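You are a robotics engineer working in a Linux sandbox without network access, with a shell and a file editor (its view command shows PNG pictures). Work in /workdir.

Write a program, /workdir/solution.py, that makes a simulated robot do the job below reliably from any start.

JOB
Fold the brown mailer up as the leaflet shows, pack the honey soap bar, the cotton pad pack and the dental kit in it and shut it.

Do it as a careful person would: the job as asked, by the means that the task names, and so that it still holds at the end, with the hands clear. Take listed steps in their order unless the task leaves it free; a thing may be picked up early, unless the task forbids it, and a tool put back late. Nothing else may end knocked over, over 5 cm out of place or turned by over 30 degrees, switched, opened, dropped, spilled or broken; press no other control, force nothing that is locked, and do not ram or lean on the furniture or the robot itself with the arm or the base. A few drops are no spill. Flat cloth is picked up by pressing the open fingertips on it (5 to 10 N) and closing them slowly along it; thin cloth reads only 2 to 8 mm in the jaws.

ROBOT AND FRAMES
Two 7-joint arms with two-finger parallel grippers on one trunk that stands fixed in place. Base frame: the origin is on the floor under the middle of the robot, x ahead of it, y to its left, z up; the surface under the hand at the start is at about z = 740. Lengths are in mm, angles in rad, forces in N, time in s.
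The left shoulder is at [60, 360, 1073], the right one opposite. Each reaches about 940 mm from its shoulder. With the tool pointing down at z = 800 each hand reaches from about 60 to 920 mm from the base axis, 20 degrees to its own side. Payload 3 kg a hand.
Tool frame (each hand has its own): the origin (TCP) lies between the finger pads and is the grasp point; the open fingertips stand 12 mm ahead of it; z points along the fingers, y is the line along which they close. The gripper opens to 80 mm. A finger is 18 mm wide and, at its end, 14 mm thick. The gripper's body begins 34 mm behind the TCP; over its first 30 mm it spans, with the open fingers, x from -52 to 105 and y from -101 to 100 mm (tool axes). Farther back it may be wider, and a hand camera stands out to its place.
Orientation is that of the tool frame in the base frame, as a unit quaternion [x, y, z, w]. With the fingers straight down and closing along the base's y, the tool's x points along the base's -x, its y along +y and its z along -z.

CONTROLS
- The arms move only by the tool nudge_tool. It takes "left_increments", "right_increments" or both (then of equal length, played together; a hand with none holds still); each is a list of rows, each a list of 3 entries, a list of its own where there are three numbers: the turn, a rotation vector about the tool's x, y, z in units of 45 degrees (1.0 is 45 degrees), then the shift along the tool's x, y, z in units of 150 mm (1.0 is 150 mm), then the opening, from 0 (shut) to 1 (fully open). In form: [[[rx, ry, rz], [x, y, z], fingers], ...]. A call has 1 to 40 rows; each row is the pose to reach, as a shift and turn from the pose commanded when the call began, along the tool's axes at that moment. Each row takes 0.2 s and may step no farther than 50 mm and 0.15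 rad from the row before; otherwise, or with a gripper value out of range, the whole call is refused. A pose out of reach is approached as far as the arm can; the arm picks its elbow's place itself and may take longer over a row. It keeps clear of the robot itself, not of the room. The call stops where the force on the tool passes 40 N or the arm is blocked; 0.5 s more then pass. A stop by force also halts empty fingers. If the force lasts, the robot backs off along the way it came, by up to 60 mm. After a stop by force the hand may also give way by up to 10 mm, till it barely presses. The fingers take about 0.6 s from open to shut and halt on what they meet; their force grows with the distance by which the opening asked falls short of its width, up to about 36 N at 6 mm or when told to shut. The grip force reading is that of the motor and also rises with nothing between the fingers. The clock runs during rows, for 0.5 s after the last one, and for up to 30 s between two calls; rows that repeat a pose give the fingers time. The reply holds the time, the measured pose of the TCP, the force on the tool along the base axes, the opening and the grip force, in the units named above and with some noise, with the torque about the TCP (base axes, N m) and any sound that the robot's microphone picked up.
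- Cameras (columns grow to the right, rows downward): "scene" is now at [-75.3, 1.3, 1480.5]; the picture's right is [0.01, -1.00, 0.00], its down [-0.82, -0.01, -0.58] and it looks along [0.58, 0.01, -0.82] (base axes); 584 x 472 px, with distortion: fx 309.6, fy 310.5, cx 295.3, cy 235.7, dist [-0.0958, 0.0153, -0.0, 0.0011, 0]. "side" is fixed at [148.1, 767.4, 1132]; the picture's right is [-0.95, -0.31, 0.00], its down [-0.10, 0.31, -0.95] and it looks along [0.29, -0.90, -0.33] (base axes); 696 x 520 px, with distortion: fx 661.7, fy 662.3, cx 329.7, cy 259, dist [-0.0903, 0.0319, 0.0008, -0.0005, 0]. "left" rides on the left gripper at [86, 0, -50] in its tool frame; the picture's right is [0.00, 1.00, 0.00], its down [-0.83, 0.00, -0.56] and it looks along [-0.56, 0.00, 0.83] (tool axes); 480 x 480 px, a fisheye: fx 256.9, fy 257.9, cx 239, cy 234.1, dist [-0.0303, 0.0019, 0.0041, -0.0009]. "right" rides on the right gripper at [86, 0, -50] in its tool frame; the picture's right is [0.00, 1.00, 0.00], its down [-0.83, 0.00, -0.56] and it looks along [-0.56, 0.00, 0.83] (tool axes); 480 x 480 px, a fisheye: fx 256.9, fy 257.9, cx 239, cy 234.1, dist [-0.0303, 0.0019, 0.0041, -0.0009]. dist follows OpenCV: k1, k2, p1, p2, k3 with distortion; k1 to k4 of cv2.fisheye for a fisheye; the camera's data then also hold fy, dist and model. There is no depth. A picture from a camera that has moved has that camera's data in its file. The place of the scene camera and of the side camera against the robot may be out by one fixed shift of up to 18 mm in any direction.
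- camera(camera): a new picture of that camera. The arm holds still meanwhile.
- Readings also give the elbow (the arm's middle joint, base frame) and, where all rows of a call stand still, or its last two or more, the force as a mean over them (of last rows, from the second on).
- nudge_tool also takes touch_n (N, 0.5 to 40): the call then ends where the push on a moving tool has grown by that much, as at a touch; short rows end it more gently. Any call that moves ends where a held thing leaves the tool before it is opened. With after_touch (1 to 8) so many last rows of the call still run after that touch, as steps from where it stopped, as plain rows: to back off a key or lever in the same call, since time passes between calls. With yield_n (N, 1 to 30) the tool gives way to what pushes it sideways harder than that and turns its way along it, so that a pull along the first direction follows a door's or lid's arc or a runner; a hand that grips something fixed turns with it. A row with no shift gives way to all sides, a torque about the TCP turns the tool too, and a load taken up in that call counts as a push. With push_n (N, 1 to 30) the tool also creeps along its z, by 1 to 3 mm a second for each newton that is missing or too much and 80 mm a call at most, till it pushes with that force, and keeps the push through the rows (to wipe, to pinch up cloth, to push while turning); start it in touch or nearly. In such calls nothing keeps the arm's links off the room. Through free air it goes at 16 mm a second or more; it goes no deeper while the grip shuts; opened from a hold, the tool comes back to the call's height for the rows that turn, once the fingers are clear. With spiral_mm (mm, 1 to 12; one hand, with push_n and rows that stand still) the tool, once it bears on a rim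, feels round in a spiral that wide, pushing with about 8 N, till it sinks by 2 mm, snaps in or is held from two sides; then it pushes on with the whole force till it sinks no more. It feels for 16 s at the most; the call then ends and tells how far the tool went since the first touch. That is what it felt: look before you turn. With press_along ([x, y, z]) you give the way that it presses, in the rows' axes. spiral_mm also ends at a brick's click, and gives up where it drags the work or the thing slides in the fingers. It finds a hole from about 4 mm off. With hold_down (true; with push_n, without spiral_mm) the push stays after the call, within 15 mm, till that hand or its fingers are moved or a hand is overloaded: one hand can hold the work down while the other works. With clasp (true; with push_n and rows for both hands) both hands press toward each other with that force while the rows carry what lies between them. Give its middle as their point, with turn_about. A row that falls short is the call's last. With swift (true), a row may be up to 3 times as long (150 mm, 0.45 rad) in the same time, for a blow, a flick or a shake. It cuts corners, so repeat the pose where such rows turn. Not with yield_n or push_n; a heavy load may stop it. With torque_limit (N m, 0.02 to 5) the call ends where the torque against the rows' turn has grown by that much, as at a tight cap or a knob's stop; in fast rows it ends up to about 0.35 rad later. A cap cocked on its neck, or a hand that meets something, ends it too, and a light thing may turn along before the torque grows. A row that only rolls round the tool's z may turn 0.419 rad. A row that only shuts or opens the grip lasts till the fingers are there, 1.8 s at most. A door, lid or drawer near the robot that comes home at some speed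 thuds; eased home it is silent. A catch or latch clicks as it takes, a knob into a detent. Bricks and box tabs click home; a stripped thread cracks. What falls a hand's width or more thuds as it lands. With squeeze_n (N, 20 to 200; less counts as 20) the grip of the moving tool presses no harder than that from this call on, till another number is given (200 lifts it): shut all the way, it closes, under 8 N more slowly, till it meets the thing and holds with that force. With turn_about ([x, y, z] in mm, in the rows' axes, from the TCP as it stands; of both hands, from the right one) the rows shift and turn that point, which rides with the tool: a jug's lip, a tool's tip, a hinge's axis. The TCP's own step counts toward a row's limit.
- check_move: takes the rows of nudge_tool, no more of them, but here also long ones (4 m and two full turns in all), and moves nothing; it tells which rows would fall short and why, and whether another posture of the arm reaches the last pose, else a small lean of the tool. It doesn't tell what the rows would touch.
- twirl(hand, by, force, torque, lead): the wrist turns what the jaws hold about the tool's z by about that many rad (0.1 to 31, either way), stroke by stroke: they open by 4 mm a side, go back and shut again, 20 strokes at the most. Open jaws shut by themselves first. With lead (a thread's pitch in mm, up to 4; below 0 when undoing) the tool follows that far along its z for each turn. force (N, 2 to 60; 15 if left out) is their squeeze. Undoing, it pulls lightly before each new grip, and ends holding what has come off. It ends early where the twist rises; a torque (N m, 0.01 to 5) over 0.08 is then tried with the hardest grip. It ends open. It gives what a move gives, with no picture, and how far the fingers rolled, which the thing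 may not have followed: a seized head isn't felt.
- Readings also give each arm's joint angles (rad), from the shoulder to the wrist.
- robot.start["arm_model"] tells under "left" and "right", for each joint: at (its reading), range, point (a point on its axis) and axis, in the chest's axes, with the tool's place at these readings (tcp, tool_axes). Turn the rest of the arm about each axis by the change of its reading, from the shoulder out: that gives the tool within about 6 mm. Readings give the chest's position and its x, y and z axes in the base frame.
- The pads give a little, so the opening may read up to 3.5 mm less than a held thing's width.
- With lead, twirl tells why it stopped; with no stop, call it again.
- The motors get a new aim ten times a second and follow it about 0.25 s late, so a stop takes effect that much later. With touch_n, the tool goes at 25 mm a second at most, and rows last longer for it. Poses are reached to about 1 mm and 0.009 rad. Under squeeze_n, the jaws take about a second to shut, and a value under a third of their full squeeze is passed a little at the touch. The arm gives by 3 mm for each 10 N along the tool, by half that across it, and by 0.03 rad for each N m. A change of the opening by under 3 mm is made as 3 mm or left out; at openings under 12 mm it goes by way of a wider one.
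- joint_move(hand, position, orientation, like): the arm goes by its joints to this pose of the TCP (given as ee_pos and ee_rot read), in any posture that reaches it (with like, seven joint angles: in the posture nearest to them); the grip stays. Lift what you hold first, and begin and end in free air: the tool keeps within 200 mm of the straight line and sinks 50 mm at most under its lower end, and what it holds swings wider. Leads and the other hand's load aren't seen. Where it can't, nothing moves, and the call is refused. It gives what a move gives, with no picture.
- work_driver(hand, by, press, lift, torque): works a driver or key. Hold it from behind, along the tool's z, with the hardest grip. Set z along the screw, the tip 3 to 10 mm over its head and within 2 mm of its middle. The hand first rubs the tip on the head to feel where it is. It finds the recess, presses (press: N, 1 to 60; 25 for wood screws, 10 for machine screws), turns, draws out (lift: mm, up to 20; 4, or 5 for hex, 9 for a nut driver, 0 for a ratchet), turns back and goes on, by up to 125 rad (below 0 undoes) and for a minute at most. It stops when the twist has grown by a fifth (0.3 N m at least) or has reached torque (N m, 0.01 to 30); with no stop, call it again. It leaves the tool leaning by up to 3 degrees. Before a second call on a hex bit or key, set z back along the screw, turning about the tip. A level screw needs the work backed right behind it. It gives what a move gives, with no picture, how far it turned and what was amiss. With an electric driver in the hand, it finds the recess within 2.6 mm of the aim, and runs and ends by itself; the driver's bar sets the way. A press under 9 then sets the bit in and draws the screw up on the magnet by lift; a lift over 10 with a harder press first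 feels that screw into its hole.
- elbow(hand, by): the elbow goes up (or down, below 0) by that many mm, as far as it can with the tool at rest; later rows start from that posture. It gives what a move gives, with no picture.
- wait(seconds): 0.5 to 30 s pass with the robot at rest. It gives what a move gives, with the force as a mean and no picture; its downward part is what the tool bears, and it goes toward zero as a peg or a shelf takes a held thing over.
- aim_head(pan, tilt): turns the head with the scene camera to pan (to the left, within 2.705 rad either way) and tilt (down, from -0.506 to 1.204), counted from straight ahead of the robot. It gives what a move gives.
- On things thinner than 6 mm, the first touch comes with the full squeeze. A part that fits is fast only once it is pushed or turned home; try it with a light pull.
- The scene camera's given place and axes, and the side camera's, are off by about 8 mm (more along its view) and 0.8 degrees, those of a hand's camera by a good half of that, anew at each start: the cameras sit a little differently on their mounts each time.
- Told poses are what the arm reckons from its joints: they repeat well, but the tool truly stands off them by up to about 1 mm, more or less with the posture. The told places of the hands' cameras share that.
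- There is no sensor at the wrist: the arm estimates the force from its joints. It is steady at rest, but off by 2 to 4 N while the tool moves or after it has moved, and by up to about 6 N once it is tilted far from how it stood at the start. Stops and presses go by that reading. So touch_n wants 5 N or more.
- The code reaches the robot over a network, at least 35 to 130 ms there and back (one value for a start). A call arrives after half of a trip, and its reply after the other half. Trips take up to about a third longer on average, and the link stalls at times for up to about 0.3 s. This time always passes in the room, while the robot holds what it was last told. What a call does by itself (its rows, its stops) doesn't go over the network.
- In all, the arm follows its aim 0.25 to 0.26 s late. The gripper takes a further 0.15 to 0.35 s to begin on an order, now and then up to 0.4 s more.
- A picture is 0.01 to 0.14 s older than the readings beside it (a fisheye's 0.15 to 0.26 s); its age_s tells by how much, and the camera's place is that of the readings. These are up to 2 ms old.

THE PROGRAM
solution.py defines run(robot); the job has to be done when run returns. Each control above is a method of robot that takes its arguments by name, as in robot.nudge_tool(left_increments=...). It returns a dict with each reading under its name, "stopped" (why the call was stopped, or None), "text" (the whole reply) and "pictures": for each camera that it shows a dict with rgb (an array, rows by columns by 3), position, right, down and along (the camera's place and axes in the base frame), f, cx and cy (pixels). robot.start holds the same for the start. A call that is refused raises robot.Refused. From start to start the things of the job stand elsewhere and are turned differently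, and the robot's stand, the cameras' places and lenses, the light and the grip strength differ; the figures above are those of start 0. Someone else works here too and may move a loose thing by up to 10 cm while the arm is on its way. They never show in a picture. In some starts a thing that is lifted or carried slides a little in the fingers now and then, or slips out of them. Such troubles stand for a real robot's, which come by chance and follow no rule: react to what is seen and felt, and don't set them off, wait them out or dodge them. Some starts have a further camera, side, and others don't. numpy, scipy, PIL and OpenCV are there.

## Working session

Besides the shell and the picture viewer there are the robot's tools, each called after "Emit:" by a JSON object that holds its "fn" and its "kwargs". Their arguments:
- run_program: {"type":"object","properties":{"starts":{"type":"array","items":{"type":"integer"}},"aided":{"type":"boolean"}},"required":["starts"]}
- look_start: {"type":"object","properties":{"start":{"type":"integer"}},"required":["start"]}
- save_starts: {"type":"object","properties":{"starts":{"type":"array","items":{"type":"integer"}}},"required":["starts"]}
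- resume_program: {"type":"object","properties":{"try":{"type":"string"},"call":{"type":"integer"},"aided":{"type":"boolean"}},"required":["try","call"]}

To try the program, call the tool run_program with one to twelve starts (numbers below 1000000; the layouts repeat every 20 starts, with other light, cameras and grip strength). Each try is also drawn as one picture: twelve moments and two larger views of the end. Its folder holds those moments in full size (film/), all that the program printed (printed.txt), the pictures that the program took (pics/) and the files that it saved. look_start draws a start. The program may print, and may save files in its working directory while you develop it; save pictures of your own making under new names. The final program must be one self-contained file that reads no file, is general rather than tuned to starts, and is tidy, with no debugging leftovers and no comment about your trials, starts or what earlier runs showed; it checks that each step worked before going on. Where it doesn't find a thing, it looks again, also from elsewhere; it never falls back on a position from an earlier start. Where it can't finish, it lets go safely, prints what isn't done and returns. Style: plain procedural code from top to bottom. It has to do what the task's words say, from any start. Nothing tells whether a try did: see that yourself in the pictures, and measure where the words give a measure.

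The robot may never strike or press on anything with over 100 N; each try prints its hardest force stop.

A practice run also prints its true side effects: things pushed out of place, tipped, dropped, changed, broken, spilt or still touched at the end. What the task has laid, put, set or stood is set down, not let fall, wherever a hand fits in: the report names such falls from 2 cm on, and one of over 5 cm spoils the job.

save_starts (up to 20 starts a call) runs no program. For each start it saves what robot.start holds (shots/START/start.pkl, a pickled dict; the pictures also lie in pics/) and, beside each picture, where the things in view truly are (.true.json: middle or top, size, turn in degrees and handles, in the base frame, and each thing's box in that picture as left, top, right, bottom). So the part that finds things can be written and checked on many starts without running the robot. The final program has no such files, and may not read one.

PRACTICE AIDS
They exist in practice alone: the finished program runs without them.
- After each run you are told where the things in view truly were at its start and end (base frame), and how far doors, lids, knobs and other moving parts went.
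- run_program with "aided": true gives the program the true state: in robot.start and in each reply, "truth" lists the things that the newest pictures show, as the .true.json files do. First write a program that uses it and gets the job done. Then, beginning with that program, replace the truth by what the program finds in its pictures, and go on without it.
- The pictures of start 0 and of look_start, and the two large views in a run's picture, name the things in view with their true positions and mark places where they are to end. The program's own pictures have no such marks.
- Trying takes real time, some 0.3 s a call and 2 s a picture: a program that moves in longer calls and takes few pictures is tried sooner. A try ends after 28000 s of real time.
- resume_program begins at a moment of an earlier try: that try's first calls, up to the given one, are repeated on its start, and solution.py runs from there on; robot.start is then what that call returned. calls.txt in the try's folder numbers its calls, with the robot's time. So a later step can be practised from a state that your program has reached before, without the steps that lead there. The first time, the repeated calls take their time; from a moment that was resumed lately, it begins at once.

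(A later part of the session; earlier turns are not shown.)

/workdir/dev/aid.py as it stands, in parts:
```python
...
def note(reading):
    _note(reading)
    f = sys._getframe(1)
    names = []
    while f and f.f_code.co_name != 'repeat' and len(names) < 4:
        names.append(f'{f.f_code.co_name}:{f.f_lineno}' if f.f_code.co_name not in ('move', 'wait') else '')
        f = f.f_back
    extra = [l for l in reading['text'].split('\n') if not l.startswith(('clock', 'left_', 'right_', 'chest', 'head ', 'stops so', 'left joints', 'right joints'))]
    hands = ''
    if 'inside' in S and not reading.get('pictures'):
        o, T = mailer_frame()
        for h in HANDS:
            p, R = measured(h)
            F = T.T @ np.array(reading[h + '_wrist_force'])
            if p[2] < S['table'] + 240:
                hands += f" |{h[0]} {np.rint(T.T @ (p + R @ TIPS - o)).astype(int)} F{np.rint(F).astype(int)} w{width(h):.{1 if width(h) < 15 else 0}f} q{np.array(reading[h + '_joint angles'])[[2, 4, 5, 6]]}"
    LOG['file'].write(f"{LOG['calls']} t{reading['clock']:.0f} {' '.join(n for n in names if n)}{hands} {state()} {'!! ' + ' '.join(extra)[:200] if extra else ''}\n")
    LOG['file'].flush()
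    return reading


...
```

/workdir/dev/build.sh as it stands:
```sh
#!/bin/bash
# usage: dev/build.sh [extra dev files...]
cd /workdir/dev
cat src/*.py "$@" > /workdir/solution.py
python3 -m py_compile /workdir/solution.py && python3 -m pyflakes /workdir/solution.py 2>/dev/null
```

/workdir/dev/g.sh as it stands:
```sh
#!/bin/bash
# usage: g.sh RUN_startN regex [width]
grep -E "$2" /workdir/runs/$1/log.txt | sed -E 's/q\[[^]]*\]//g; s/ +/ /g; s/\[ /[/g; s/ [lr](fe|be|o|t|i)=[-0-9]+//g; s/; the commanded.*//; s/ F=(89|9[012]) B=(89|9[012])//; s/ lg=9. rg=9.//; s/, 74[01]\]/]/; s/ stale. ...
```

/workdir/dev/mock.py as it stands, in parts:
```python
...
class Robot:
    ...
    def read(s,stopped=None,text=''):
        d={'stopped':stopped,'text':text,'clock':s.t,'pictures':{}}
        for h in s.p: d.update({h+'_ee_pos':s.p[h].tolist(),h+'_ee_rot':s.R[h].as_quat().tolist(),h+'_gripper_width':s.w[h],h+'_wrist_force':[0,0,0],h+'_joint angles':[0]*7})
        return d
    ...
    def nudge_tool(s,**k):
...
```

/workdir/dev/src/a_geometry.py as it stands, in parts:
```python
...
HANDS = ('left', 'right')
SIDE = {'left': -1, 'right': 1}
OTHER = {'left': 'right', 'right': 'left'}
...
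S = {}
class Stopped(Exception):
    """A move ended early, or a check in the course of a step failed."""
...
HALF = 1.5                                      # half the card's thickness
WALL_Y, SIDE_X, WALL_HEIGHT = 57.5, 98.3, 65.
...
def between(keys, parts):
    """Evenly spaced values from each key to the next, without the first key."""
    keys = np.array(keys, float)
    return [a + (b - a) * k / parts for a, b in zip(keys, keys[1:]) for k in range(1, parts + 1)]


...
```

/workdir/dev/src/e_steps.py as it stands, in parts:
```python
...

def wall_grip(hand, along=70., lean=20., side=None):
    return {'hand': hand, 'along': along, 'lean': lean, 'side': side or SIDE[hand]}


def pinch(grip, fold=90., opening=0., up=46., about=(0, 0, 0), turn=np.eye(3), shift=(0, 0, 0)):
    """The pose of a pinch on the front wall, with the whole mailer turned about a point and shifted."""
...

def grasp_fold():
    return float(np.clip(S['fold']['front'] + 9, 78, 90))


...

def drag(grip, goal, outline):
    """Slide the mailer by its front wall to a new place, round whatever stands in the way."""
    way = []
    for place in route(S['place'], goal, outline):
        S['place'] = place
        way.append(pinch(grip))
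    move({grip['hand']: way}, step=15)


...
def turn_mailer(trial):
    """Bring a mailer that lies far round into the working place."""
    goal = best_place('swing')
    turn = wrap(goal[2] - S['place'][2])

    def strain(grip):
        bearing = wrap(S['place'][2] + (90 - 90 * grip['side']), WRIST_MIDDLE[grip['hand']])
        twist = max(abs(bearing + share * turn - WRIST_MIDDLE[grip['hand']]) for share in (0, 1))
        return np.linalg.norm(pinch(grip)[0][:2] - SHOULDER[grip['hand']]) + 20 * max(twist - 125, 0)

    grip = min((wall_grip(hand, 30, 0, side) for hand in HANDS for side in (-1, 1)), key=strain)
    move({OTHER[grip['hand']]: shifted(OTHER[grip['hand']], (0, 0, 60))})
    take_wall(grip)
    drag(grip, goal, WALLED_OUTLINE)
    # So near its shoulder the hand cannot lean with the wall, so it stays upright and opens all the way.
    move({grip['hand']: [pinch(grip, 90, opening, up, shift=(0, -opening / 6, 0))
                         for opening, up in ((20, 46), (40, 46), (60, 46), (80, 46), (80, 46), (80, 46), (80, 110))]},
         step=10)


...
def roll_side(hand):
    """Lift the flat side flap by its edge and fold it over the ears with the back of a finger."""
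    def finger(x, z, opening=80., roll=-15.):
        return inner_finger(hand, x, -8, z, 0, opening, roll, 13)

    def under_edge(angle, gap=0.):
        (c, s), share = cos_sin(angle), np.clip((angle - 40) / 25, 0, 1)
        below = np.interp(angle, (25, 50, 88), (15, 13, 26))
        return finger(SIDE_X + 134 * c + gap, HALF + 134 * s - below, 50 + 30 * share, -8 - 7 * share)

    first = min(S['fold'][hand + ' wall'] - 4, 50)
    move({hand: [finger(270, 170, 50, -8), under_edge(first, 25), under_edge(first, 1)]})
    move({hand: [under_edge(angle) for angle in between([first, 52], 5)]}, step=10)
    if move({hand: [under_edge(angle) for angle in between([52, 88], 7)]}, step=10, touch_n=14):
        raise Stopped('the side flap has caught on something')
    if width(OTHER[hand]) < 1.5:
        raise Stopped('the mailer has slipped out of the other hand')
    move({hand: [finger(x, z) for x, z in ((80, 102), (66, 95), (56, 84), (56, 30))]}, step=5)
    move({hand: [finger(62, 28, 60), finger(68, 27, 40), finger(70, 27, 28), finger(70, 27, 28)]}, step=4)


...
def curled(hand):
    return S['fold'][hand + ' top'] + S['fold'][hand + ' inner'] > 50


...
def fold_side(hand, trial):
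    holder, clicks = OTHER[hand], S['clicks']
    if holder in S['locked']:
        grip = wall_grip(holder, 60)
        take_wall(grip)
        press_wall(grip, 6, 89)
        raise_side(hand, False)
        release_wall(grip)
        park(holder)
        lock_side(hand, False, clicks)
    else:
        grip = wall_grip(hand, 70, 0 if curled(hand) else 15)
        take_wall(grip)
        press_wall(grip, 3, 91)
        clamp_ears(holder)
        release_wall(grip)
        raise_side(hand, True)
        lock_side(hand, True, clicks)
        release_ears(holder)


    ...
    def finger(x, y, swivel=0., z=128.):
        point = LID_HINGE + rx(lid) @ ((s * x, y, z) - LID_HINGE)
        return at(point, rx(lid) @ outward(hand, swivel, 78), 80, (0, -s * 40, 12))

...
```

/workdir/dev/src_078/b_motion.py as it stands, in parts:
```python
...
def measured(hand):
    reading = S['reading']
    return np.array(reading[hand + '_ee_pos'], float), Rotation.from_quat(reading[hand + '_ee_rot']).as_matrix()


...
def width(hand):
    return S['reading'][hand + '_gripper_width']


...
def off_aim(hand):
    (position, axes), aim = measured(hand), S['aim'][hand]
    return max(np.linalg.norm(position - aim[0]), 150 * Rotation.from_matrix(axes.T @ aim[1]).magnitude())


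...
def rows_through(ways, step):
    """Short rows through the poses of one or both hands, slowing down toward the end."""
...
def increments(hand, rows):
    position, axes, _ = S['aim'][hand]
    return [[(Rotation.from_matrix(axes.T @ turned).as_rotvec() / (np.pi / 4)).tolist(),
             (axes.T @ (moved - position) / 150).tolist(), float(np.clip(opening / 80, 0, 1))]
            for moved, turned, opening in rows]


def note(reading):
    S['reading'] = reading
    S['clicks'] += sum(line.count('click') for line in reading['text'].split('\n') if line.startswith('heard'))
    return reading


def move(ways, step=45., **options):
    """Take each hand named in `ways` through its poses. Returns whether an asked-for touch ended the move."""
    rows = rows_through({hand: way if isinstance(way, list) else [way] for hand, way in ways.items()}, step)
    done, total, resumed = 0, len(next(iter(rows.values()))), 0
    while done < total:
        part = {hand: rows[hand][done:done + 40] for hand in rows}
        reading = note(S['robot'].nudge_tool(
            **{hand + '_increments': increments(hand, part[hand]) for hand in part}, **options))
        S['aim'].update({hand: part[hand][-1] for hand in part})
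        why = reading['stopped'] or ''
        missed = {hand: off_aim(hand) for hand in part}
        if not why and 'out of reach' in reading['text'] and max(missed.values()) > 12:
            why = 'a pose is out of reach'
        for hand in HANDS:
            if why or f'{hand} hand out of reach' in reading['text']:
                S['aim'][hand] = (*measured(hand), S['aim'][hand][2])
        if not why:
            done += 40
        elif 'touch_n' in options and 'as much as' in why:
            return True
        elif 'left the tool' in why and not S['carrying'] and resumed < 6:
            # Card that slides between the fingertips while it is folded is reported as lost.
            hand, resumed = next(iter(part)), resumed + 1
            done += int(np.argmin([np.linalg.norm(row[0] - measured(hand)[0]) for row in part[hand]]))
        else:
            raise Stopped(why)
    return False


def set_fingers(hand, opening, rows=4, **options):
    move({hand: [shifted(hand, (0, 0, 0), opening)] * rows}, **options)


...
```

```bash
cd /workdir; cp -r dev/src dev/src_083; grep -h "left the tool" runs/083_start1*/log.txt | sed 's/.*!!//' | sort | uniq -c | sort -rn | head -3; grep -h "passed its limit" runs/083_start139/log.txt | sed 's/.*!!//' | head -1; grep -n "passed its limit" -A3 runs/083_start139/calls.txt | cut -c1-400 | head; dev/g.sh 083_start138 '^##' 200 | tail -8
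```

```text
      1 ## Broken off (pack the dental kit): stopped in row 18 (left hand): the held thing left the tool; the commanded pose is now the measured one.
      1  stopped in row 18 (left hand): the held thing left the tool; the commanded pose is now the measured one
 stopped in row 23 (right hand): the force on the tool passed its limit at 40 N (the readings are from after the stop); the commanded pose is now the measured one
## LOOK25 c274 t718 fold the right wing: L=-42 T=41 rg=91 M[437, -117] y-86 t0 err[1.3 -0.5]y-0.2 q 0.97 
## LOOK26 c286 t757 fold the left wing: L=-42 T=41 M[435, -118] y-86 t0 err[0.8 0.2]y-0.1 q 0.98 
## LOOK27 c298 t806 raise the lid: L=5 T=68 M[432, -118] y-86 t0 err[0.9 0.3]y-0.3 q 0.96 soap[-36 28 12]y1t0 pad[-30 -6 23]y1t35 kit[-2 -38 17]y10t90
## LOOK28 c319 t853 put the tuck flap in: L=76 T=100 M[427, -119] y-86 t0 err[1.7 -0.3]y-0.8 lg+8 rg+9 q 0.98 soap[-36 28 12]y1t0 pad[-30 -6 23]y1t35 kit[-2 -38 17]y9t90
## LOOK29 c327 t876 press the lid home: L=77 T=100 M[427, -119] y-86 t0 err[1.9 -0.2]y-0.8 lg+36 q 0.96 soap[-36 28 12]y1t0 pad[-30 -6 23]y1t35 kit[-2 -38 17]y9t90
## LOOK30 c335 t898 press the lid home: L=78 T=99 M[426, -119] y-87 t0 err[1.7 0.5]y0.1 lg+36 q 0.98 soap[-37 28 12]y2t0 pad[-30 -5 23]y2t35 kit[-1 -37 17]y10t90
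## LOOK31 c343 t920 press the lid home: L=78 T=99 M[426, -119] y-87 t0 err[1.7 0.2]y0.1 lg+36 rg+9 q 0.98 soap[-37 28 12]y2t0 pad[-30 -6 23]y2t35 kit[-1 -38 17]y9t90
## Not done: press the lid home, and the steps after it.
```

```bash
cd /workdir; python3 - <<'EOF'
import re
p='dev/src/b_motion.py'; s=open(p).read()
a=s.index('def move(ways'); b=s.index('def set_fingers')
s=s[:a]+'''def send(rows, **options):
    """One call with these rows. Returns why it fell short, if it did."""
    reading = note(S['robot'].nudge_tool(
        **{hand + '_increments': increments(hand, rows[hand]) for hand in rows}, **options))
    S['aim'].update({hand: rows[hand][-1] for hand in rows})
    why = reading['stopped'] or ''
    if not why and 'out of reach' in reading['text'] and max(off_aim(hand) for hand in rows) > 12:
        why = 'a pose is out of reach'
    for hand in HANDS:
        if why or f'{hand} hand out of reach' in reading['text']:
            S['aim'][hand] = (*measured(hand), S['aim'][hand][2])
    return why


def mere_jolt(why, goals):
    """A force stop in a hand that holds still or has arrived comes from the card, not from running into something."""
    return 'passed its limit' in why and all(np.linalg.norm(goals[hand][0] - measured(hand)[0]) < 10
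                                             for hand in HANDS if f'({hand} hand)' in why)


def move(ways, step=45., **options):
    """Take each hand named in `ways` through its poses. Returns whether an asked-for touch ended the move."""
    rows = rows_through({hand: way if isinstance(way, list) else [way] for hand, way in ways.items()}, step)
    goals = {hand: rows[hand][-1] if hand in rows else S['aim'][hand] for hand in HANDS}
    leader, slips, jolts = next(iter(rows)), 0, 0
    while rows[leader]:
        why = send({hand: rows[hand][:40] for hand in rows}, **options)
        if 'touch_n' in options and 'as much as' in why:
            return True
        if 'left the tool' in why and not S['carrying'] and slips < 6:
            # Card that slides between the fingertips while it is folded is reported as lost.
            slips += 1
        elif mere_jolt(why, goals) and not jolts:
            # The stop has eased the other hand too, which has to hold as before.
            jolts += 1
            if OTHER[leader] not in rows and send(rows_through({OTHER[leader]: [goals[OTHER[leader]]] * 2}, 3)):
                raise Stopped(why)
        elif why:
            raise Stopped(why)
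        distances = [np.linalg.norm(row[0] - measured(leader)[0]) for row in rows[leader][:40]]
        rows = {hand: rows[hand][int(np.argmin(distances)) if why else 40:] for hand in rows}
    return False


'''+s[b:]
open(p,'w').write(s)

p='dev/src/e_steps.py'; s=open(p).read()
s=s.replace('''def wall_grip(hand, along=70., lean=20., side=None):
    return {'hand': hand, 'along': along, 'lean': lean, 'side': side or SIDE[hand]}
''','''def wall_grip(hand, along=70., lean=20., side=None, upright=False):
    """An upright grip does not lean with the loose wall, which near the shoulder would straighten the wrist."""
    return {'hand': hand, 'along': along, 'lean': lean, 'side': side or SIDE[hand], 'upright': upright}
''')
a=s.index('def grasp_fold'); b=s.index('def drag(')
s=s[:a]+'''def loose_fold():
    return float(np.clip(S['fold']['front'] + 9, 78, 90))


def grasp_fold(grip):
    return 90. if grip['upright'] else loose_fold()


def astride_wall(grip, opening, up=46.):
    fold = grasp_fold(grip)
    return pinch(grip, fold, opening, up, shift=(0, (loose_fold() - fold) * opening / 72, 0))


def take_wall(grip):
    hand, above = grip['hand'], astride_wall(grip, 56, 115)
    move({hand: [(above[0] + 60 * Z, *above[1:]), above, astride_wall(grip, 56)]})
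    move({hand: [astride_wall(grip, 0)] * 4}, squeeze_n=200)
    if not 1.5 < width(hand) < 6:
        raise Stopped('the front wall is not between the fingers')
    move({hand: [pinch(grip, angle) for angle in between([grasp_fold(grip), 90], 3)]})


def press_wall(grip, depth, fold=90.):
    move({grip['hand']: [pinch(grip, fold, shift=(0, 0, -depth))] * 3})


def release_wall(grip):
    move({grip['hand']: [pinch(grip, angle) for angle in between([90, grasp_fold(grip)], 2)]
          + [astride_wall(grip, opening) for opening in (20, 40, 56, 56, 56)] + [astride_wall(grip, 56, 125)]})


'''+s[b:]
s=s.replace('''    move({grip['hand']: [pinch(grip, 90, opening, up, shift=(0, -opening / 6, 0))
                         for opening, up in ((20, 46), (40, 46), (60, 46), (80, 46), (80, 46), (80, 46), (80, 110))]},
         step=10)
''','''    grip['upright'] = True
    move({grip['hand']: [astride_wall(grip, opening) for opening in (20, 40, 60, 80, 80, 80)]
          + [astride_wall(grip, 80, 110)]}, step=10)
''')
s=s.replace('''        grip = wall_grip(hand, 70, 0 if curled(hand) else 15)
''','''        grip = wall_grip(hand, 70, 0, upright=True) if curled(hand) else wall_grip(hand, 70, 15)
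''')
s=s.replace('''        return finger(SIDE_X + 134 * c + gap, HALF + 134 * s - below, 50 + 30 * share, -8 - 7 * share)
''','''        opening = np.interp(angle, (25, 40, 65), (20, 50, 80))
        return finger(SIDE_X + 134 * c + gap, max(HALF + 134 * s - below, 37), opening, -8 - 7 * share)
''')
s=s.replace("[finger(270, 170, 50, -8), under_edge(first, 25)","[finger(270, 170, 20, -8), under_edge(first, 20)")
open(p,'w').write(s)
EOF
grep -n "grasp_fold" dev/src/*.py; cat dev/_stop.py; cat dev/res.sh; cat dev/aid_vision.py
```

```text
dev/src/e_steps.py:23:def grasp_fold(grip):
dev/src/e_steps.py:28:    fold = grasp_fold(grip)
dev/src/e_steps.py:38:    move({hand: [pinch(grip, angle) for angle in between([grasp_fold(grip), 90], 3)]})
dev/src/e_steps.py:46:    move({grip['hand']: [pinch(grip, angle) for angle in between([90, grasp_fold(grip)], 2)]


_whole_repeat = repeat


def repeat(what, *a, **k):
    result = _whole_repeat(what, *a, **k)
    if 'fold up the front' in what:
        raise SystemExit
    return result
#!/bin/bash
# usage: res.sh RUN_startN lookNumber 'first step' 'last step' [extra files]; builds a resumable solution.py
cat > /workdir/dev/_res.py <<P


def survey():
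    d = pickle.load(open('/workdir/runs/$1/look$(printf %02d $2).pkl', 'rb'))
    aim = S['aim']
    S.update(d['S'])
    S['aim'] = {h: (*aim[h][:2], d['S']['aim'][h][2]) for h in HANDS}
    TR.update({k: v for k, v in d['truth'].items()})
    look()


_logged_repeat = repeat


def repeat(what, *a, **k):
    LOG['on'] = LOG.get('on') or '$3' in what
    if not LOG['on']:
        return True
    result = _logged_repeat(what, *a, **k)
    if '$4' and '$4' in what:
        raise SystemExit
    return result
P
/workdir/dev/build.sh aid.py aid_vision.py _res.py ${@:5}
python3 -c "
import pickle; d=pickle.load(open('/workdir/runs/$1/look$(printf %02d $2).pkl','rb')); print('resume at call',d['call'],d['what'])"


_look, _survey, _find_good, _repeat, _fit_mailer, _shoot = look, survey, find_good, repeat, fit_mailer, shoot
LOG['shots'], LOG['what'] = [], ['start']


def errors():
    if 'brown mailer' not in TR:
        return 'seen ' + ' '.join(f'{SHORT[k]}={v:.0f}' for k, v in S['fold'].items() if abs(v) > 4) + f" M{S['place']}"
    tp = true_place()
    e = rz(tp[2]).T @ np.array([*(S['place'][:2] - tp[:2]), 0])
    return (state() + f" err{e[:2]}y{wrap(S['place'][2] - tp[2]):.1f} "
            + ' '.join(f"{SHORT[k]}{S['fold'][k] - v:+.0f}" for k, v in true_folds().items()
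                       if 'brown mailer ' + NAMES[k] in LOG['fresh'] and abs(S['fold'][k] - v) > (3 if ' ' not in k else 8)))


def shoot(camera):
    LOG['shots'] = LOG['shots'][-6:] + [_shoot(camera)]
    return LOG['shots'][-1]


def fit_mailer(views, outcomes):
    result = _fit_mailer(views, outcomes)
    LOG['found'].append(f'{result[1]:.2f}')
    return result


def look(outcomes=()):
    LOG['fresh'], LOG['found'] = set(), []
    try:
        _look(outcomes)
    finally:
        what = LOG['what'][-1]
        keep(what, S['views'])
        say(f"LOOK{LOG['n']} c{LOG['calls']} t{S['reading']['clock']:.0f} {what}:", errors(), 'q', *LOG['found'],
            goods_text() if TR and ('pack' in what or 'lid' in what or 'tuck' in what) else '')


def survey():
    _survey()
    keep('survey', LOG['shots'])
    say('SURVEY', errors(), f"z{S['table']:.1f}", 'slide', slide_needed())


def find_good(name, views, expected=None):
    g = _find_good(name, views, expected)
    if expected:
        keep('hover ' + name, views)
    e = g['top'] - TR[name]['centre'] - Z * GOODS[name][2] / 2 if g and name in TR else np.zeros(3)
    LOG['file'].write(f"{'## ' if not g or np.abs(e).max() > 7 else ''}good {name} {len(views)} {e} {g and (g['state'][:4], g['width'])}\n")
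    return g


def repeat(what, *a, **k):
    LOG['what'].append(what)
    try:
        return _repeat(what, *a, **k)
    finally:
        LOG['what'].pop()
```

```bash
cd /workdir; cat > dev/_inj2.py <<'EOF'


_plain_move = move


def move(ways, step=45., **options):
    result = _plain_move(ways, step, **options)
    if sys._getframe(1).f_code.co_name == 'roll_side' and step == 5:
        raise Stopped('INJECTED stop')
    return result
EOF
sed -i "s/if f.f_code.co_name not in ('move', 'wait') else/if f.f_code.co_name not in ('move', 'wait', 'send') else/; s/len(names) < 4:/len(names) < 5:/" dev/aid.py
dev/build.sh aid.py aid_vision.py; time python3 dev/mock.py 080_start84 | tail -3; dev/build.sh aid.py aid_vision.py _inj2.py
```

```text
## LOOK28 c349 t694 put the tuck flap in: seen F=90 B=92 L=83 T=92 lfe=90 lbe=90 lo=91 lt=90 li=90 lg=78 rfe=90 rbe=90 ro=90 rt=90 ri=90 rg=130 M[ 428.2 -129.4  -84.6] q 
## LOOK29 c359 t715 press the lid home: seen F=90 B=92 L=84 T=91 lfe=90 lbe=90 lo=91 lt=90 li=90 lg=78 rfe=90 rbe=90 ro=89 rt=90 ri=90 rg=130 M[ 428.1 -129.   -84.6] q 0.
## The mailer is folded, packed and shut.
real	0m50.585s
user	0m48.315s
sys	0m0.449s
```

Emit:
{"fn": "run_program", "kwargs": {"starts": [159,142,156,150,140,147,157,146,148,143,151,152], "aided": true}}

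```text
start 159: the program ran to its end; ended at 990 s after 381 calls; force stops 0; side effects: none; picture: runs/084_start159/film.png
truly, at the start (base frame, mm): brown mailer middle [499.0, -199.0, 741.0], turned -103.0 degrees; honey soap bar middle [497.0, 249.0, 753.0], turned -173.0 degrees; brown mailer inside top [503.0, -200.0, 743.0], turned -103.0 degrees; cotton pad pack middle [494.0, 166.0, 752.0], turned -179.0 degrees; dental kit middle [491.0, 92.0, 752.0], turned 175.0 degrees; welcome goods tray middle [494.0, 174.0, 744.0], turned 177.0 degrees; brown mailer back wall middle [587.0, -219.0, 741.0], turned to -0.0 degrees (shut 90.0, open 0.0); brown mailer right back ear middle [559.0, -336.0, 741.0], turned to 0.0 degrees (shut 90.0, open 0.0); brown mailer lid middle [673.0, -238.0, 741.0], turned to -0.0 degrees (shut 90.0, open 0.0); brown mailer right outer wall middle [470.0, -327.0, 741.0], turned to -0.0 degrees (shut 90.0, open 0.0); brown mailer right lid wing middle [649.0, -347.0, 741.0], turned to 0.0 degrees (shut 90.0, open 0.0); brown mailer right wall top middle [462.0, -362.0, 741.0], turned to 0.0 degrees (shut 90.0, open 0.0); brown mailer left inner wall middle [544.0, -2.0, 741.0], turned to 0.0 degrees (shut 90.0, open 0.0); brown mailer left back ear middle [612.0, -101.0, 741.0], turned to 0.0 degrees (shut 90.0, open 0.0); brown mailer front wall middle [411.0, -179.0, 741.0], turned to 0.0 degrees (shut 90.0, open 0.0); brown mailer left lid wing middle [698.0, -130.0, 741.0], turned to 0.0 degrees (shut 90.0, open 0.0)
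truly, at the end (base frame, mm): brown mailer middle [428.0, -117.0, 741.0], turned -86.0 degrees; honey soap bar middle [458.0, -78.0, 752.0], turned -86.0 degrees; brown mailer inside top [432.0, -117.0, 743.0], turned -86.0 degrees; cotton pad pack middle [461.0, -157.0, 751.0], turned -88.0 degrees; dental kit middle [420.0, -113.0, 751.0], turned -86.0 degrees; brown mailer left wall top middle [422.0, -22.0, 807.0], turned to 84.8 degrees (shut 90.0, open 0.0); brown mailer right wall top middle [434.0, -212.0, 807.0], turned to 84.7 degrees (shut 90.0, open 0.0); brown mailer left outer wall middle [422.0, -19.0, 774.0], turned to 89.6 degrees (shut 90.0, open 0.0); brown mailer left lid wing middle [424.0, -32.0, 780.0], turned to 92.9 degrees (shut 90.0, open 0.0); brown mailer right front ear middle [402.0, -214.0, 773.0], turned to 89.5 degrees (shut 90.0, open 0.0); brown mailer right outer wall middle [434.0, -216.0, 774.0], turned to 89.6 degrees (shut 90.0, open 0.0); brown mailer left inner wall middle [422.0, -26.0, 775.0], turned to 94.5 degrees (shut 90.0, open 0.0); brown mailer left front ear middle [390.0, -24.0, 773.0], turned to 89.5 degrees (shut 90.0, open 0.0); brown mailer right lid wing middle [434.0, -203.0, 780.0], turned to 91.9 degrees (shut 90.0, open 0.0); brown mailer right inner wall middle [434.0, -209.0, 775.0], turned to 94.7 degrees (shut 90.0, open 0.0); brown mailer left back ear middle [453.0, -21.0, 772.0], turned to 89.5 degrees (shut 90.0, open 0.0)
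truly, parts that move: brown mailer back wall turns from 90 (shut) to 0 (open) degrees: -0 at the start, -0 to 137.6 on the way, 91 at the end; brown mailer right back ear turns from 90 (shut) to 0 (open) degrees: 0 at the start, 0 to 159.9 on the way, 89.5 at the end; brown mailer lid turns from 90 (shut) to 0 (open) degrees: -0 at the start, -73.1 to 91.4 on the way, 91.4 at the end; brown mailer right outer wall turns from 90 (shut) to 0 (open) degrees: -0 at the start, -0 to 90.4 on the way, 89.6 at the end; brown mailer right lid wing turns from 90 (shut) to 0 (open) degrees: 0 at the start, -0.6 to 155.1 on the way, 91.9 at the end; brown mailer right wall top turns from 90 (shut) to 0 (open) degrees: 0 at the start, 0 to 98.1 on the way, 84.7 at the end; brown mailer left inner wall turns from 90 (shut) to 0 (open) degrees: 0 at the start, 0 to 106.8 on the way, 94.5 at the end; brown mailer left back ear turns from 90 (shut) to 0 (open) degrees: 0 at the start, -0.3 to 158.5 on the way, 89.5 at the end

start 142: the program ran to its end; ended at 1030 s after 392 calls; force stops 1, the hardest at 40 N; side effects: none; picture: runs/084_start142/film.png
truly, at the start (base frame, mm): brown mailer middle [403.0, -296.0, 741.0], turned -85.0 degrees; honey soap bar middle [514.0, 89.0, 753.0], turned 104.0 degrees; brown mailer inside top [407.0, -296.0, 743.0], turned -85.0 degrees; cotton pad pack middle [431.0, 82.0, 752.0], turned 98.0 degrees; dental kit middle [357.0, 77.0, 752.0], turned 92.0 degrees; brown mailer right outer wall middle [415.0, -427.0, 741.0], turned to -0.0 degrees (shut 90.0, open 0.0); brown mailer right back ear middle [502.0, -408.0, 741.0], turned to 0.0 degrees (shut 90.0, open 0.0); brown mailer right wall top middle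 [418.0, -463.0, 741.0], turned to 0.0 degrees (shut 90.0, open 0.0); brown mailer right inner wall middle [422.0, -498.0, 741.0], turned to 0.0 degrees (shut 90.0, open 0.0); brown mailer right front ear middle [326.0, -425.0, 741.0], turned to -0.0 degrees (shut 90.0, open 0.0); brown mailer back wall middle [492.0, -288.0, 741.0], turned to -0.0 degrees (shut 90.0, open 0.0); brown mailer right lid wing middle [591.0, -390.0, 741.0], turned to 0.0 degrees (shut 90.0, open 0.0); brown mailer front wall middle [313.0, -305.0, 741.0], turned to 0.0 degrees (shut 90.0, open 0.0); brown mailer lid middle [580.0, -280.0, 741.0], turned to -0.0 degrees (shut 90.0, open 0.0); welcome goods tray middle [439.0, 83.0, 744.0], turned 94.0 degrees; brown mailer left back ear middle [480.0, -168.0, 741.0], turned to 0.0 degrees (shut 90.0, open 0.0)
truly, at the end (base frame, mm): brown mailer middle [429.0, -128.0, 741.0], turned -86.0 degrees; honey soap bar middle [459.0, -86.0, 752.0], turned 95.0 degrees; brown mailer inside top [433.0, -128.0, 743.0], turned -86.0 degrees; cotton pad pack middle [463.0, -165.0, 751.0], turned 94.0 degrees; dental kit middle [422.0, -126.0, 751.0], turned 94.0 degrees; brown mailer left wall top middle [422.0, -33.0, 807.0], turned to 89.0 degrees (shut 90.0, open 0.0); brown mailer right wall top middle [436.0, -223.0, 807.0], turned to 84.2 degrees (shut 90.0, open 0.0); welcome goods tray middle [439.0, 83.0, 744.0], turned 94.0 degrees; brown mailer left outer wall middle [422.0, -30.0, 774.0], turned to 89.6 degrees (shut 90.0, open 0.0); brown mailer right front ear middle [404.0, -226.0, 773.0], turned to 89.5 degrees (shut 90.0, open 0.0); brown mailer right outer wall middle [436.0, -227.0, 774.0], turned to 89.6 degrees (shut 90.0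, open 0.0); brown mailer left lid wing middle [424.0, -43.0, 780.0], turned to 93.1 degrees (shut 90.0, open 0.0); brown mailer right lid wing middle [436.0, -214.0, 780.0], turned to 92.0 degrees (shut 90.0, open 0.0); brown mailer left inner wall middle [422.0, -37.0, 775.0], turned to 90.4 degrees (shut 90.0, open 0.0); brown mailer left front ear middle [390.0, -36.0, 773.0], turned to 89.5 degrees (shut 90.0, open 0.0); brown mailer right inner wall middle [435.0, -220.0, 775.0], turned to 95.2 degrees (shut 90.0, open 0.0)
truly, parts that move: brown mailer right outer wall turns from 90 (shut) to 0 (open) degrees: -0 at the start, -0.1 to 90.2 on the way, 89.6 at the end; brown mailer right back ear turns from 90 (shut) to 0 (open) degrees: 0 at the start, 0 to 160.8 on the way, 89.5 at the end; brown mailer right wall top turns from 90 (shut) to 0 (open) degrees: 0 at the start, 0 to 98.1 on the way, 84.2 at the end; brown mailer right inner wall turns from 90 (shut) to 0 (open) degrees: 0 at the start, 0 to 109.6 on the way, 95.2 at the end; brown mailer right front ear turns from 90 (shut) to 0 (open) degrees: -0 at the start, -0 to 158.3 on the way, 89.5 at the end; brown mailer back wall turns from 90 (shut) to 0 (open) degrees: -0 at the start, -0 to 137.8 on the way, 91 at the end; brown mailer right lid wing turns from 90 (shut) to 0 (open) degrees: 0 at the start, -0.8 to 155.4 on the way, 92 at the end; brown mailer front wall turns from 90 (shut) to 0 (open) degrees: 0 at the start, -37.1 to 118.3 on the way, 89.4 at the end

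start 156: the program ran to its end; ended at 982 s after 376 calls; force stops 0; side effects: none; picture: runs/084_start156/film.png
truly, at the start (base frame, mm): brown mailer middle [506.0, -288.0, 741.0], turned -90.0 degrees; honey soap bar middle [456.0, 165.0, 753.0], turned -173.0 degrees; brown mailer inside top [510.0, -288.0, 743.0], turned -90.0 degrees; cotton pad pack middle [451.0, 82.0, 752.0], turned 180.0 degrees; dental kit middle [447.0, 8.0, 752.0], turned 174.0 degrees; brown mailer right outer wall middle [506.0, -419.0, 741.0], turned to -0.0 degrees (shut 90.0, open 0.0); brown mailer right back ear middle [595.0, -409.0, 741.0], turned to 0.0 degrees (shut 90.0, open 0.0); brown mailer right wall top middle [506.0, -455.0, 741.0], turned to 0.0 degrees (shut 90.0, open 0.0); brown mailer right inner wall middle [506.0, -490.0, 741.0], turned to 0.0 degrees (shut 90.0, open 0.0); welcome goods tray middle [452.0, 90.0, 744.0], turned 177.0 degrees; brown mailer right front ear middle [418.0, -409.0, 741.0], turned to -0.0 degrees (shut 90.0, open 0.0); brown mailer back wall middle [596.0, -288.0, 741.0], turned to -0.0 degrees (shut 90.0, open 0.0); brown mailer right lid wing middle [685.0, -399.0, 741.0], turned to 0.0 degrees (shut 90.0, open 0.0); brown mailer front wall middle [416.0, -288.0, 741.0], turned to 0.0 degrees (shut 90.0, open 0.0); brown mailer lid middle [685.0, -288.0, 741.0], turned to -0.0 degrees (shut 90.0, open 0.0); brown mailer left inner wall middle [506.0, -86.0, 741.0], turned to 0.0 degrees (shut 90.0, open 0.0)
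truly, at the end (base frame, mm): brown mailer middle [416.0, -157.0, 741.0], turned -87.0 degrees; honey soap bar middle [446.0, -120.0, 752.0], turned -87.0 degrees; brown mailer inside top [420.0, -157.0, 743.0], turned -87.0 degrees; cotton pad pack middle [450.0, -194.0, 751.0], turned -87.0 degrees; dental kit middle [409.0, -154.0, 751.0], turned -87.0 degrees; brown mailer left wall top middle [412.0, -62.0, 807.0], turned to 86.0 degrees (shut 90.0, open 0.0); brown mailer right wall top middle [420.0, -252.0, 807.0], turned to 87.3 degrees (shut 90.0, open 0.0); brown mailer left outer wall middle [411.0, -59.0, 774.0], turned to 89.6 degrees (shut 90.0, open 0.0); brown mailer left lid wing middle [413.0, -71.0, 780.0], turned to 93.0 degrees (shut 90.0, open 0.0); welcome goods tray middle [452.0, 90.0, 744.0], turned 177.0 degrees; brown mailer right front ear middle [388.0, -254.0, 773.0], turned to 89.5 degrees (shut 90.0, open 0.0); brown mailer right outer wall middle [420.0, -255.0, 774.0], turned to 89.6 degrees (shut 90.0, open 0.0); brown mailer left front ear middle [379.0, -63.0, 773.0], turned to 89.5 degrees (shut 90.0, open 0.0); brown mailer left inner wall middle [412.0, -66.0, 775.0], turned to 93.3 degrees (shut 90.0, open 0.0); brown mailer right lid wing middle [421.0, -243.0, 780.0], turned to 92.3 degrees (shut 90.0, open 0.0); brown mailer right inner wall middle [420.0, -248.0, 775.0], turned to 92.0 degrees (shut 90.0, open 0.0)
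truly, parts that move: brown mailer right outer wall turns from 90 (shut) to 0 (open) degrees: -0 at the start, -0 to 90 on the way, 89.6 at the end; brown mailer right back ear turns from 90 (shut) to 0 (open) degrees: 0 at the start, 0 to 159.1 on the way, 89.5 at the end; brown mailer right wall top turns from 90 (shut) to 0 (open) degrees: 0 at the start, 0 to 97.9 on the way, 87.3 at the end; brown mailer right inner wall turns from 90 (shut) to 0 (open) degrees: 0 at the start, 0 to 111 on the way, 92 at the end; brown mailer right front ear turns from 90 (shut) to 0 (open) degrees: -0 at the start, -0 to 156.2 on the way, 89.5 at the end; brown mailer back wall turns from 90 (shut) to 0 (open) degrees: -0 at the start, -0 to 137.4 on the way, 91.2 at the end; brown mailer right lid wing turns from 90 (shut) to 0 (open) degrees: 0 at the start, -1.3 to 155.7 on the way, 92.3 at the end; brown mailer front wall turns from 90 (shut) to 0 (open) degrees: 0 at the start, -35.4 to 118.1 on the way, 89.2 at the end

start 150: the program ran to its end; ended at 951 s after 367 calls; force stops 0; side effects: none; picture: runs/084_start150/film.png
truly, at the start (base frame, mm): brown mailer middle [471.0, -48.0, 741.0], turned -88.0 degrees; honey soap bar middle [558.0, 297.0, 753.0], turned 99.0 degrees; brown mailer inside top [475.0, -48.0, 743.0], turned -88.0 degrees; cotton pad pack middle [475.0, 299.0, 752.0], turned 92.0 degrees; dental kit middle [401.0, 301.0, 752.0], turned 86.0 degrees; brown mailer right lid wing middle [653.0, -154.0, 741.0], turned to 0.0 degrees (shut 90.0, open 0.0); brown mailer lid middle [650.0, -43.0, 741.0], turned to -0.0 degrees (shut 90.0, open 0.0); brown mailer right back ear middle [563.0, -166.0, 741.0], turned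 to 0.0 degrees (shut 90.0, open 0.0); brown mailer tuck flap middle [734.0, -41.0, 741.0], turned to -0.0 degrees (shut 90.0, open 0.0); brown mailer back wall middle [561.0, -45.0, 741.0], turned to -0.0 degrees (shut 90.0, open 0.0); mailer leaflet middle [913.0, -124.0, 873.0], turned -74.0 degrees; brown mailer right outer wall middle [475.0, -179.0, 741.0], turned to -0.0 degrees (shut 90.0, open 0.0); brown mailer right wall top middle [476.0, -215.0, 741.0], turned to 0.0 degrees (shut 90.0, open 0.0); brown mailer left lid wing middle [647.0, 68.0, 741.0], turned to 0.0 degrees (shut 90.0, open 0.0); brown mailer right inner wall middle [477.0, -250.0, 741.0], turned to 0.0 degrees (shut 90.0, open 0.0); welcome goods tray middle [483.0, 299.0, 744.0], turned 89.0 degrees
truly, at the end (base frame, mm): brown mailer middle [432.0, -132.0, 741.0], turned -84.0 degrees; honey soap bar middle [458.0, -90.0, 752.0], turned 95.0 degrees; brown mailer inside top [436.0, -132.0, 743.0], turned -84.0 degrees; cotton pad pack middle [468.0, -167.0, 751.0], turned 96.0 degrees; dental kit middle [424.0, -128.0, 751.0], turned 97.0 degrees; brown mailer left wall top middle [422.0, -37.0, 807.0], turned to 86.3 degrees (shut 90.0, open 0.0); brown mailer right wall top middle [442.0, -227.0, 807.0], turned to 88.3 degrees (shut 90.0, open 0.0); brown mailer right front ear middle [410.0, -230.0, 773.0], turned to 89.5 degrees (shut 90.0, open 0.0); brown mailer left outer wall middle [422.0, -34.0, 774.0], turned to 89.6 degrees (shut 90.0, open 0.0); brown mailer left lid wing middle [424.0, -46.0, 780.0], turned to 91.7 degrees (shut 90.0, open 0.0); brown mailer right outer wall middle [442.0, -230.0, 774.0], turned to 89.6 degrees (shut 90.0, open 0.0); brown mailer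 left inner wall middle [423.0, -41.0, 775.0], turned to 93.1 degrees (shut 90.0, open 0.0); brown mailer right lid wing middle [442.0, -217.0, 780.0], turned to 92.6 degrees (shut 90.0, open 0.0); brown mailer left front ear middle [390.0, -41.0, 773.0], turned to 89.5 degrees (shut 90.0, open 0.0); brown mailer right inner wall middle [441.0, -223.0, 775.0], turned to 91.0 degrees (shut 90.0, open 0.0); brown mailer left back ear middle [453.0, -34.0, 772.0], turned to 89.5 degrees (shut 90.0, open 0.0)
truly, parts that move: brown mailer right lid wing turns from 90 (shut) to 0 (open) degrees: 0 at the start, -1.2 to 156.5 on the way, 92.6 at the end; brown mailer lid turns from 90 (shut) to 0 (open) degrees: -0 at the start, -73 to 91.2 on the way, 91.2 at the end; brown mailer right back ear turns from 90 (shut) to 0 (open) degrees: 0 at the start, 0 to 160.2 on the way, 89.5 at the end; brown mailer tuck flap turns from 90 (shut) to 0 (open) degrees: -0 at the start, -0 to 122 on the way, 88.4 at the end; brown mailer back wall turns from 90 (shut) to 0 (open) degrees: -0 at the start, -0 to 137.8 on the way, 91.1 at the end; brown mailer right outer wall turns from 90 (shut) to 0 (open) degrees: -0 at the start, -0 to 90.3 on the way, 89.6 at the end; brown mailer right wall top turns from 90 (shut) to 0 (open) degrees: 0 at the start, 0 to 97.8 on the way, 88.3 at the end; brown mailer left lid wing turns from 90 (shut) to 0 (open) degrees: 0 at the start, -1.3 to 154.6 on the way, 91.7 at the end

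start 140: the program ran to its end; ended at 984 s after 377 calls; force stops 0; side effects: none; picture: runs/084_start140/film.png
truly, at the start (base frame, mm): brown mailer middle [403.0, -194.0, 741.0], turned -76.0 degrees; honey soap bar middle [544.0, 147.0, 753.0], turned 45.0 degrees; brown mailer inside top [407.0, -193.0, 743.0], turned -76.0 degrees; cotton pad pack middle [496.0, 215.0, 752.0], turned 38.0 degrees; dental kit middle [453.0, 276.0, 752.0], turned 32.0 degrees; brown mailer right back ear middle [519.0, -289.0, 741.0], turned to 0.0 degrees (shut 90.0, open 0.0); brown mailer right lid wing middle [604.0, -258.0, 741.0], turned to 0.0 degrees (shut 90.0, open 0.0); brown mailer back wall middle [491.0, -172.0, 741.0], turned to -0.0 degrees (shut 90.0, open 0.0); brown mailer right outer wall middle [436.0, -321.0, 741.0], turned to -0.0 degrees (shut 90.0, open 0.0); brown mailer lid middle [576.0, -150.0, 741.0], turned to -0.0 degrees (shut 90.0, open 0.0); brown mailer right wall top middle [444.0, -356.0, 741.0], turned to 0.0 degrees (shut 90.0, open 0.0); brown mailer right inner wall middle [453.0, -390.0, 741.0], turned to 0.0 degrees (shut 90.0, open 0.0); welcome goods tray middle [500.0, 209.0, 744.0], turned 35.0 degrees; brown mailer tuck flap middle [658.0, -129.0, 741.0], turned to -0.0 degrees (shut 90.0, open 0.0); mailer leaflet middle [835.0, -217.0, 873.0], turned -96.0 degrees; brown mailer right front ear middle [347.0, -333.0, 741.0], turned to -0.0 degrees (shut 90.0, open 0.0)
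truly, at the end (base frame, mm): brown mailer middle [426.0, -116.0, 741.0], turned -87.0 degrees; honey soap bar middle [454.0, -77.0, 752.0], turned 94.0 degrees; brown mailer inside top [430.0, -115.0, 743.0], turned -87.0 degrees; cotton pad pack middle [460.0, -156.0, 751.0], turned 94.0 degrees; dental kit middle [418.0, -112.0, 751.0], turned 94.0 degrees; brown mailer left wall top middle [420.0, -21.0, 807.0], turned to 86.6 degrees (shut 90.0, open 0.0); brown mailer right wall top middle [431.0, -211.0, 807.0], turned to 88.1 degrees (shut 90.0, open 0.0); brown mailer left outer wall middle [420.0, -17.0, 774.0], turned to 89.6 degrees (shut 90.0, open 0.0); brown mailer right front ear middle [399.0, -212.0, 773.0], turned to 89.5 degrees (shut 90.0, open 0.0); brown mailer right outer wall middle [431.0, -214.0, 774.0], turned to 89.6 degrees (shut 90.0, open 0.0); brown mailer left lid wing middle [422.0, -30.0, 780.0], turned to 93.8 degrees (shut 90.0, open 0.0); brown mailer left front ear middle [388.0, -23.0, 773.0], turned to 89.5 degrees (shut 90.0, open 0.0); brown mailer left inner wall middle [420.0, -24.0, 775.0], turned to 92.7 degrees (shut 90.0, open 0.0); brown mailer right lid wing middle [432.0, -202.0, 780.0], turned to 91.7 degrees (shut 90.0, open 0.0); brown mailer right inner wall middle [431.0, -207.0, 775.0], turned to 91.2 degrees (shut 90.0, open 0.0); brown mailer left back ear middle [451.0, -19.0, 772.0], turned to 89.5 degrees (shut 90.0, open 0.0)
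truly, parts that move: brown mailer right back ear turns from 90 (shut) to 0 (open) degrees: 0 at the start, 0 to 159.7 on the way, 89.5 at the end; brown mailer right lid wing turns from 90 (shut) to 0 (open) degrees: 0 at the start, -1.1 to 155.2 on the way, 91.7 at the end; brown mailer back wall turns from 90 (shut) to 0 (open) degrees: -0 at the start, -0 to 137.8 on the way, 91.1 at the end; brown mailer right outer wall turns from 90 (shut) to 0 (open) degrees: -0 at the start, -0 to 90.4 on the way, 89.6 at the end; brown mailer lid turns from 90 (shut) to 0 (open) degrees: -0 at the start, -72.8 to 91.3 on the way, 91.3 at the end; brown mailer right wall top turns from 90 (shut) to 0 (open) degrees: 0 at the start, 0 to 98 on the way, 88.1 at the end; brown mailer right inner wall turns from 90 (shut) to 0 (open) degrees: 0 at the start, 0 to 111.2 on the way, 91.2 at the end; brown mailer tuck flap turns from 90 (shut) to 0 (open) degrees: -0 at the start, -0.8 to 123.2 on the way, 88.3 at the end

start 147: the program ran to its end; ended at 1043 s after 390 calls; force stops 0; side effects: none; picture: runs/084_start147/film.png
truly, at the start (base frame, mm): brown mailer middle [587.0, -199.0, 741.0], turned 142.0 degrees; honey soap bar middle [506.0, 230.0, 753.0], turned 171.0 degrees; brown mailer inside top [585.0, -202.0, 743.0], turned 142.0 degrees; cotton pad pack middle [479.0, 152.0, 752.0], turned 164.0 degrees; dental kit middle [455.0, 82.0, 752.0], turned 158.0 degrees; brown mailer back wall middle [531.0, -270.0, 741.0], turned to -0.0 degrees (shut 90.0, open 0.0); brown mailer right back ear middle [437.0, -195.0, 741.0], turned to 0.0 degrees (shut 90.0, open 0.0); brown mailer right outer wall middle [484.0, -118.0, 741.0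], turned to -0.0 degrees (shut 90.0, open 0.0); brown mailer right wall top middle [455.0, -96.0, 741.0], turned to 0.0 degrees (shut 90.0, open 0.0); brown mailer front wall middle [642.0, -128.0, 741.0], turned to 0.0 degrees (shut 90.0, open 0.0); brown mailer lid middle [477.0, -340.0, 741.0], turned to -0.0 degrees (shut 90.0, open 0.0); brown mailer right front ear middle [547.0, -55.0, 741.0], turned to -0.0 degrees (shut 90.0, open 0.0); brown mailer right lid wing middle [389.0, -271.0, 741.0], turned to 0.0 degrees (shut 90.0, open 0.0); welcome goods tray middle [482.0, 159.0, 744.0], turned 161.0 degrees; brown mailer left back ear middle [627.0, -343.0, 741.0], turned to 0.0 degrees (shut 90.0, open 0.0); brown mailer right inner wall middle [428.0, -75.0, 741.0], turned to 0.0 degrees (shut 90.0, open 0.0)
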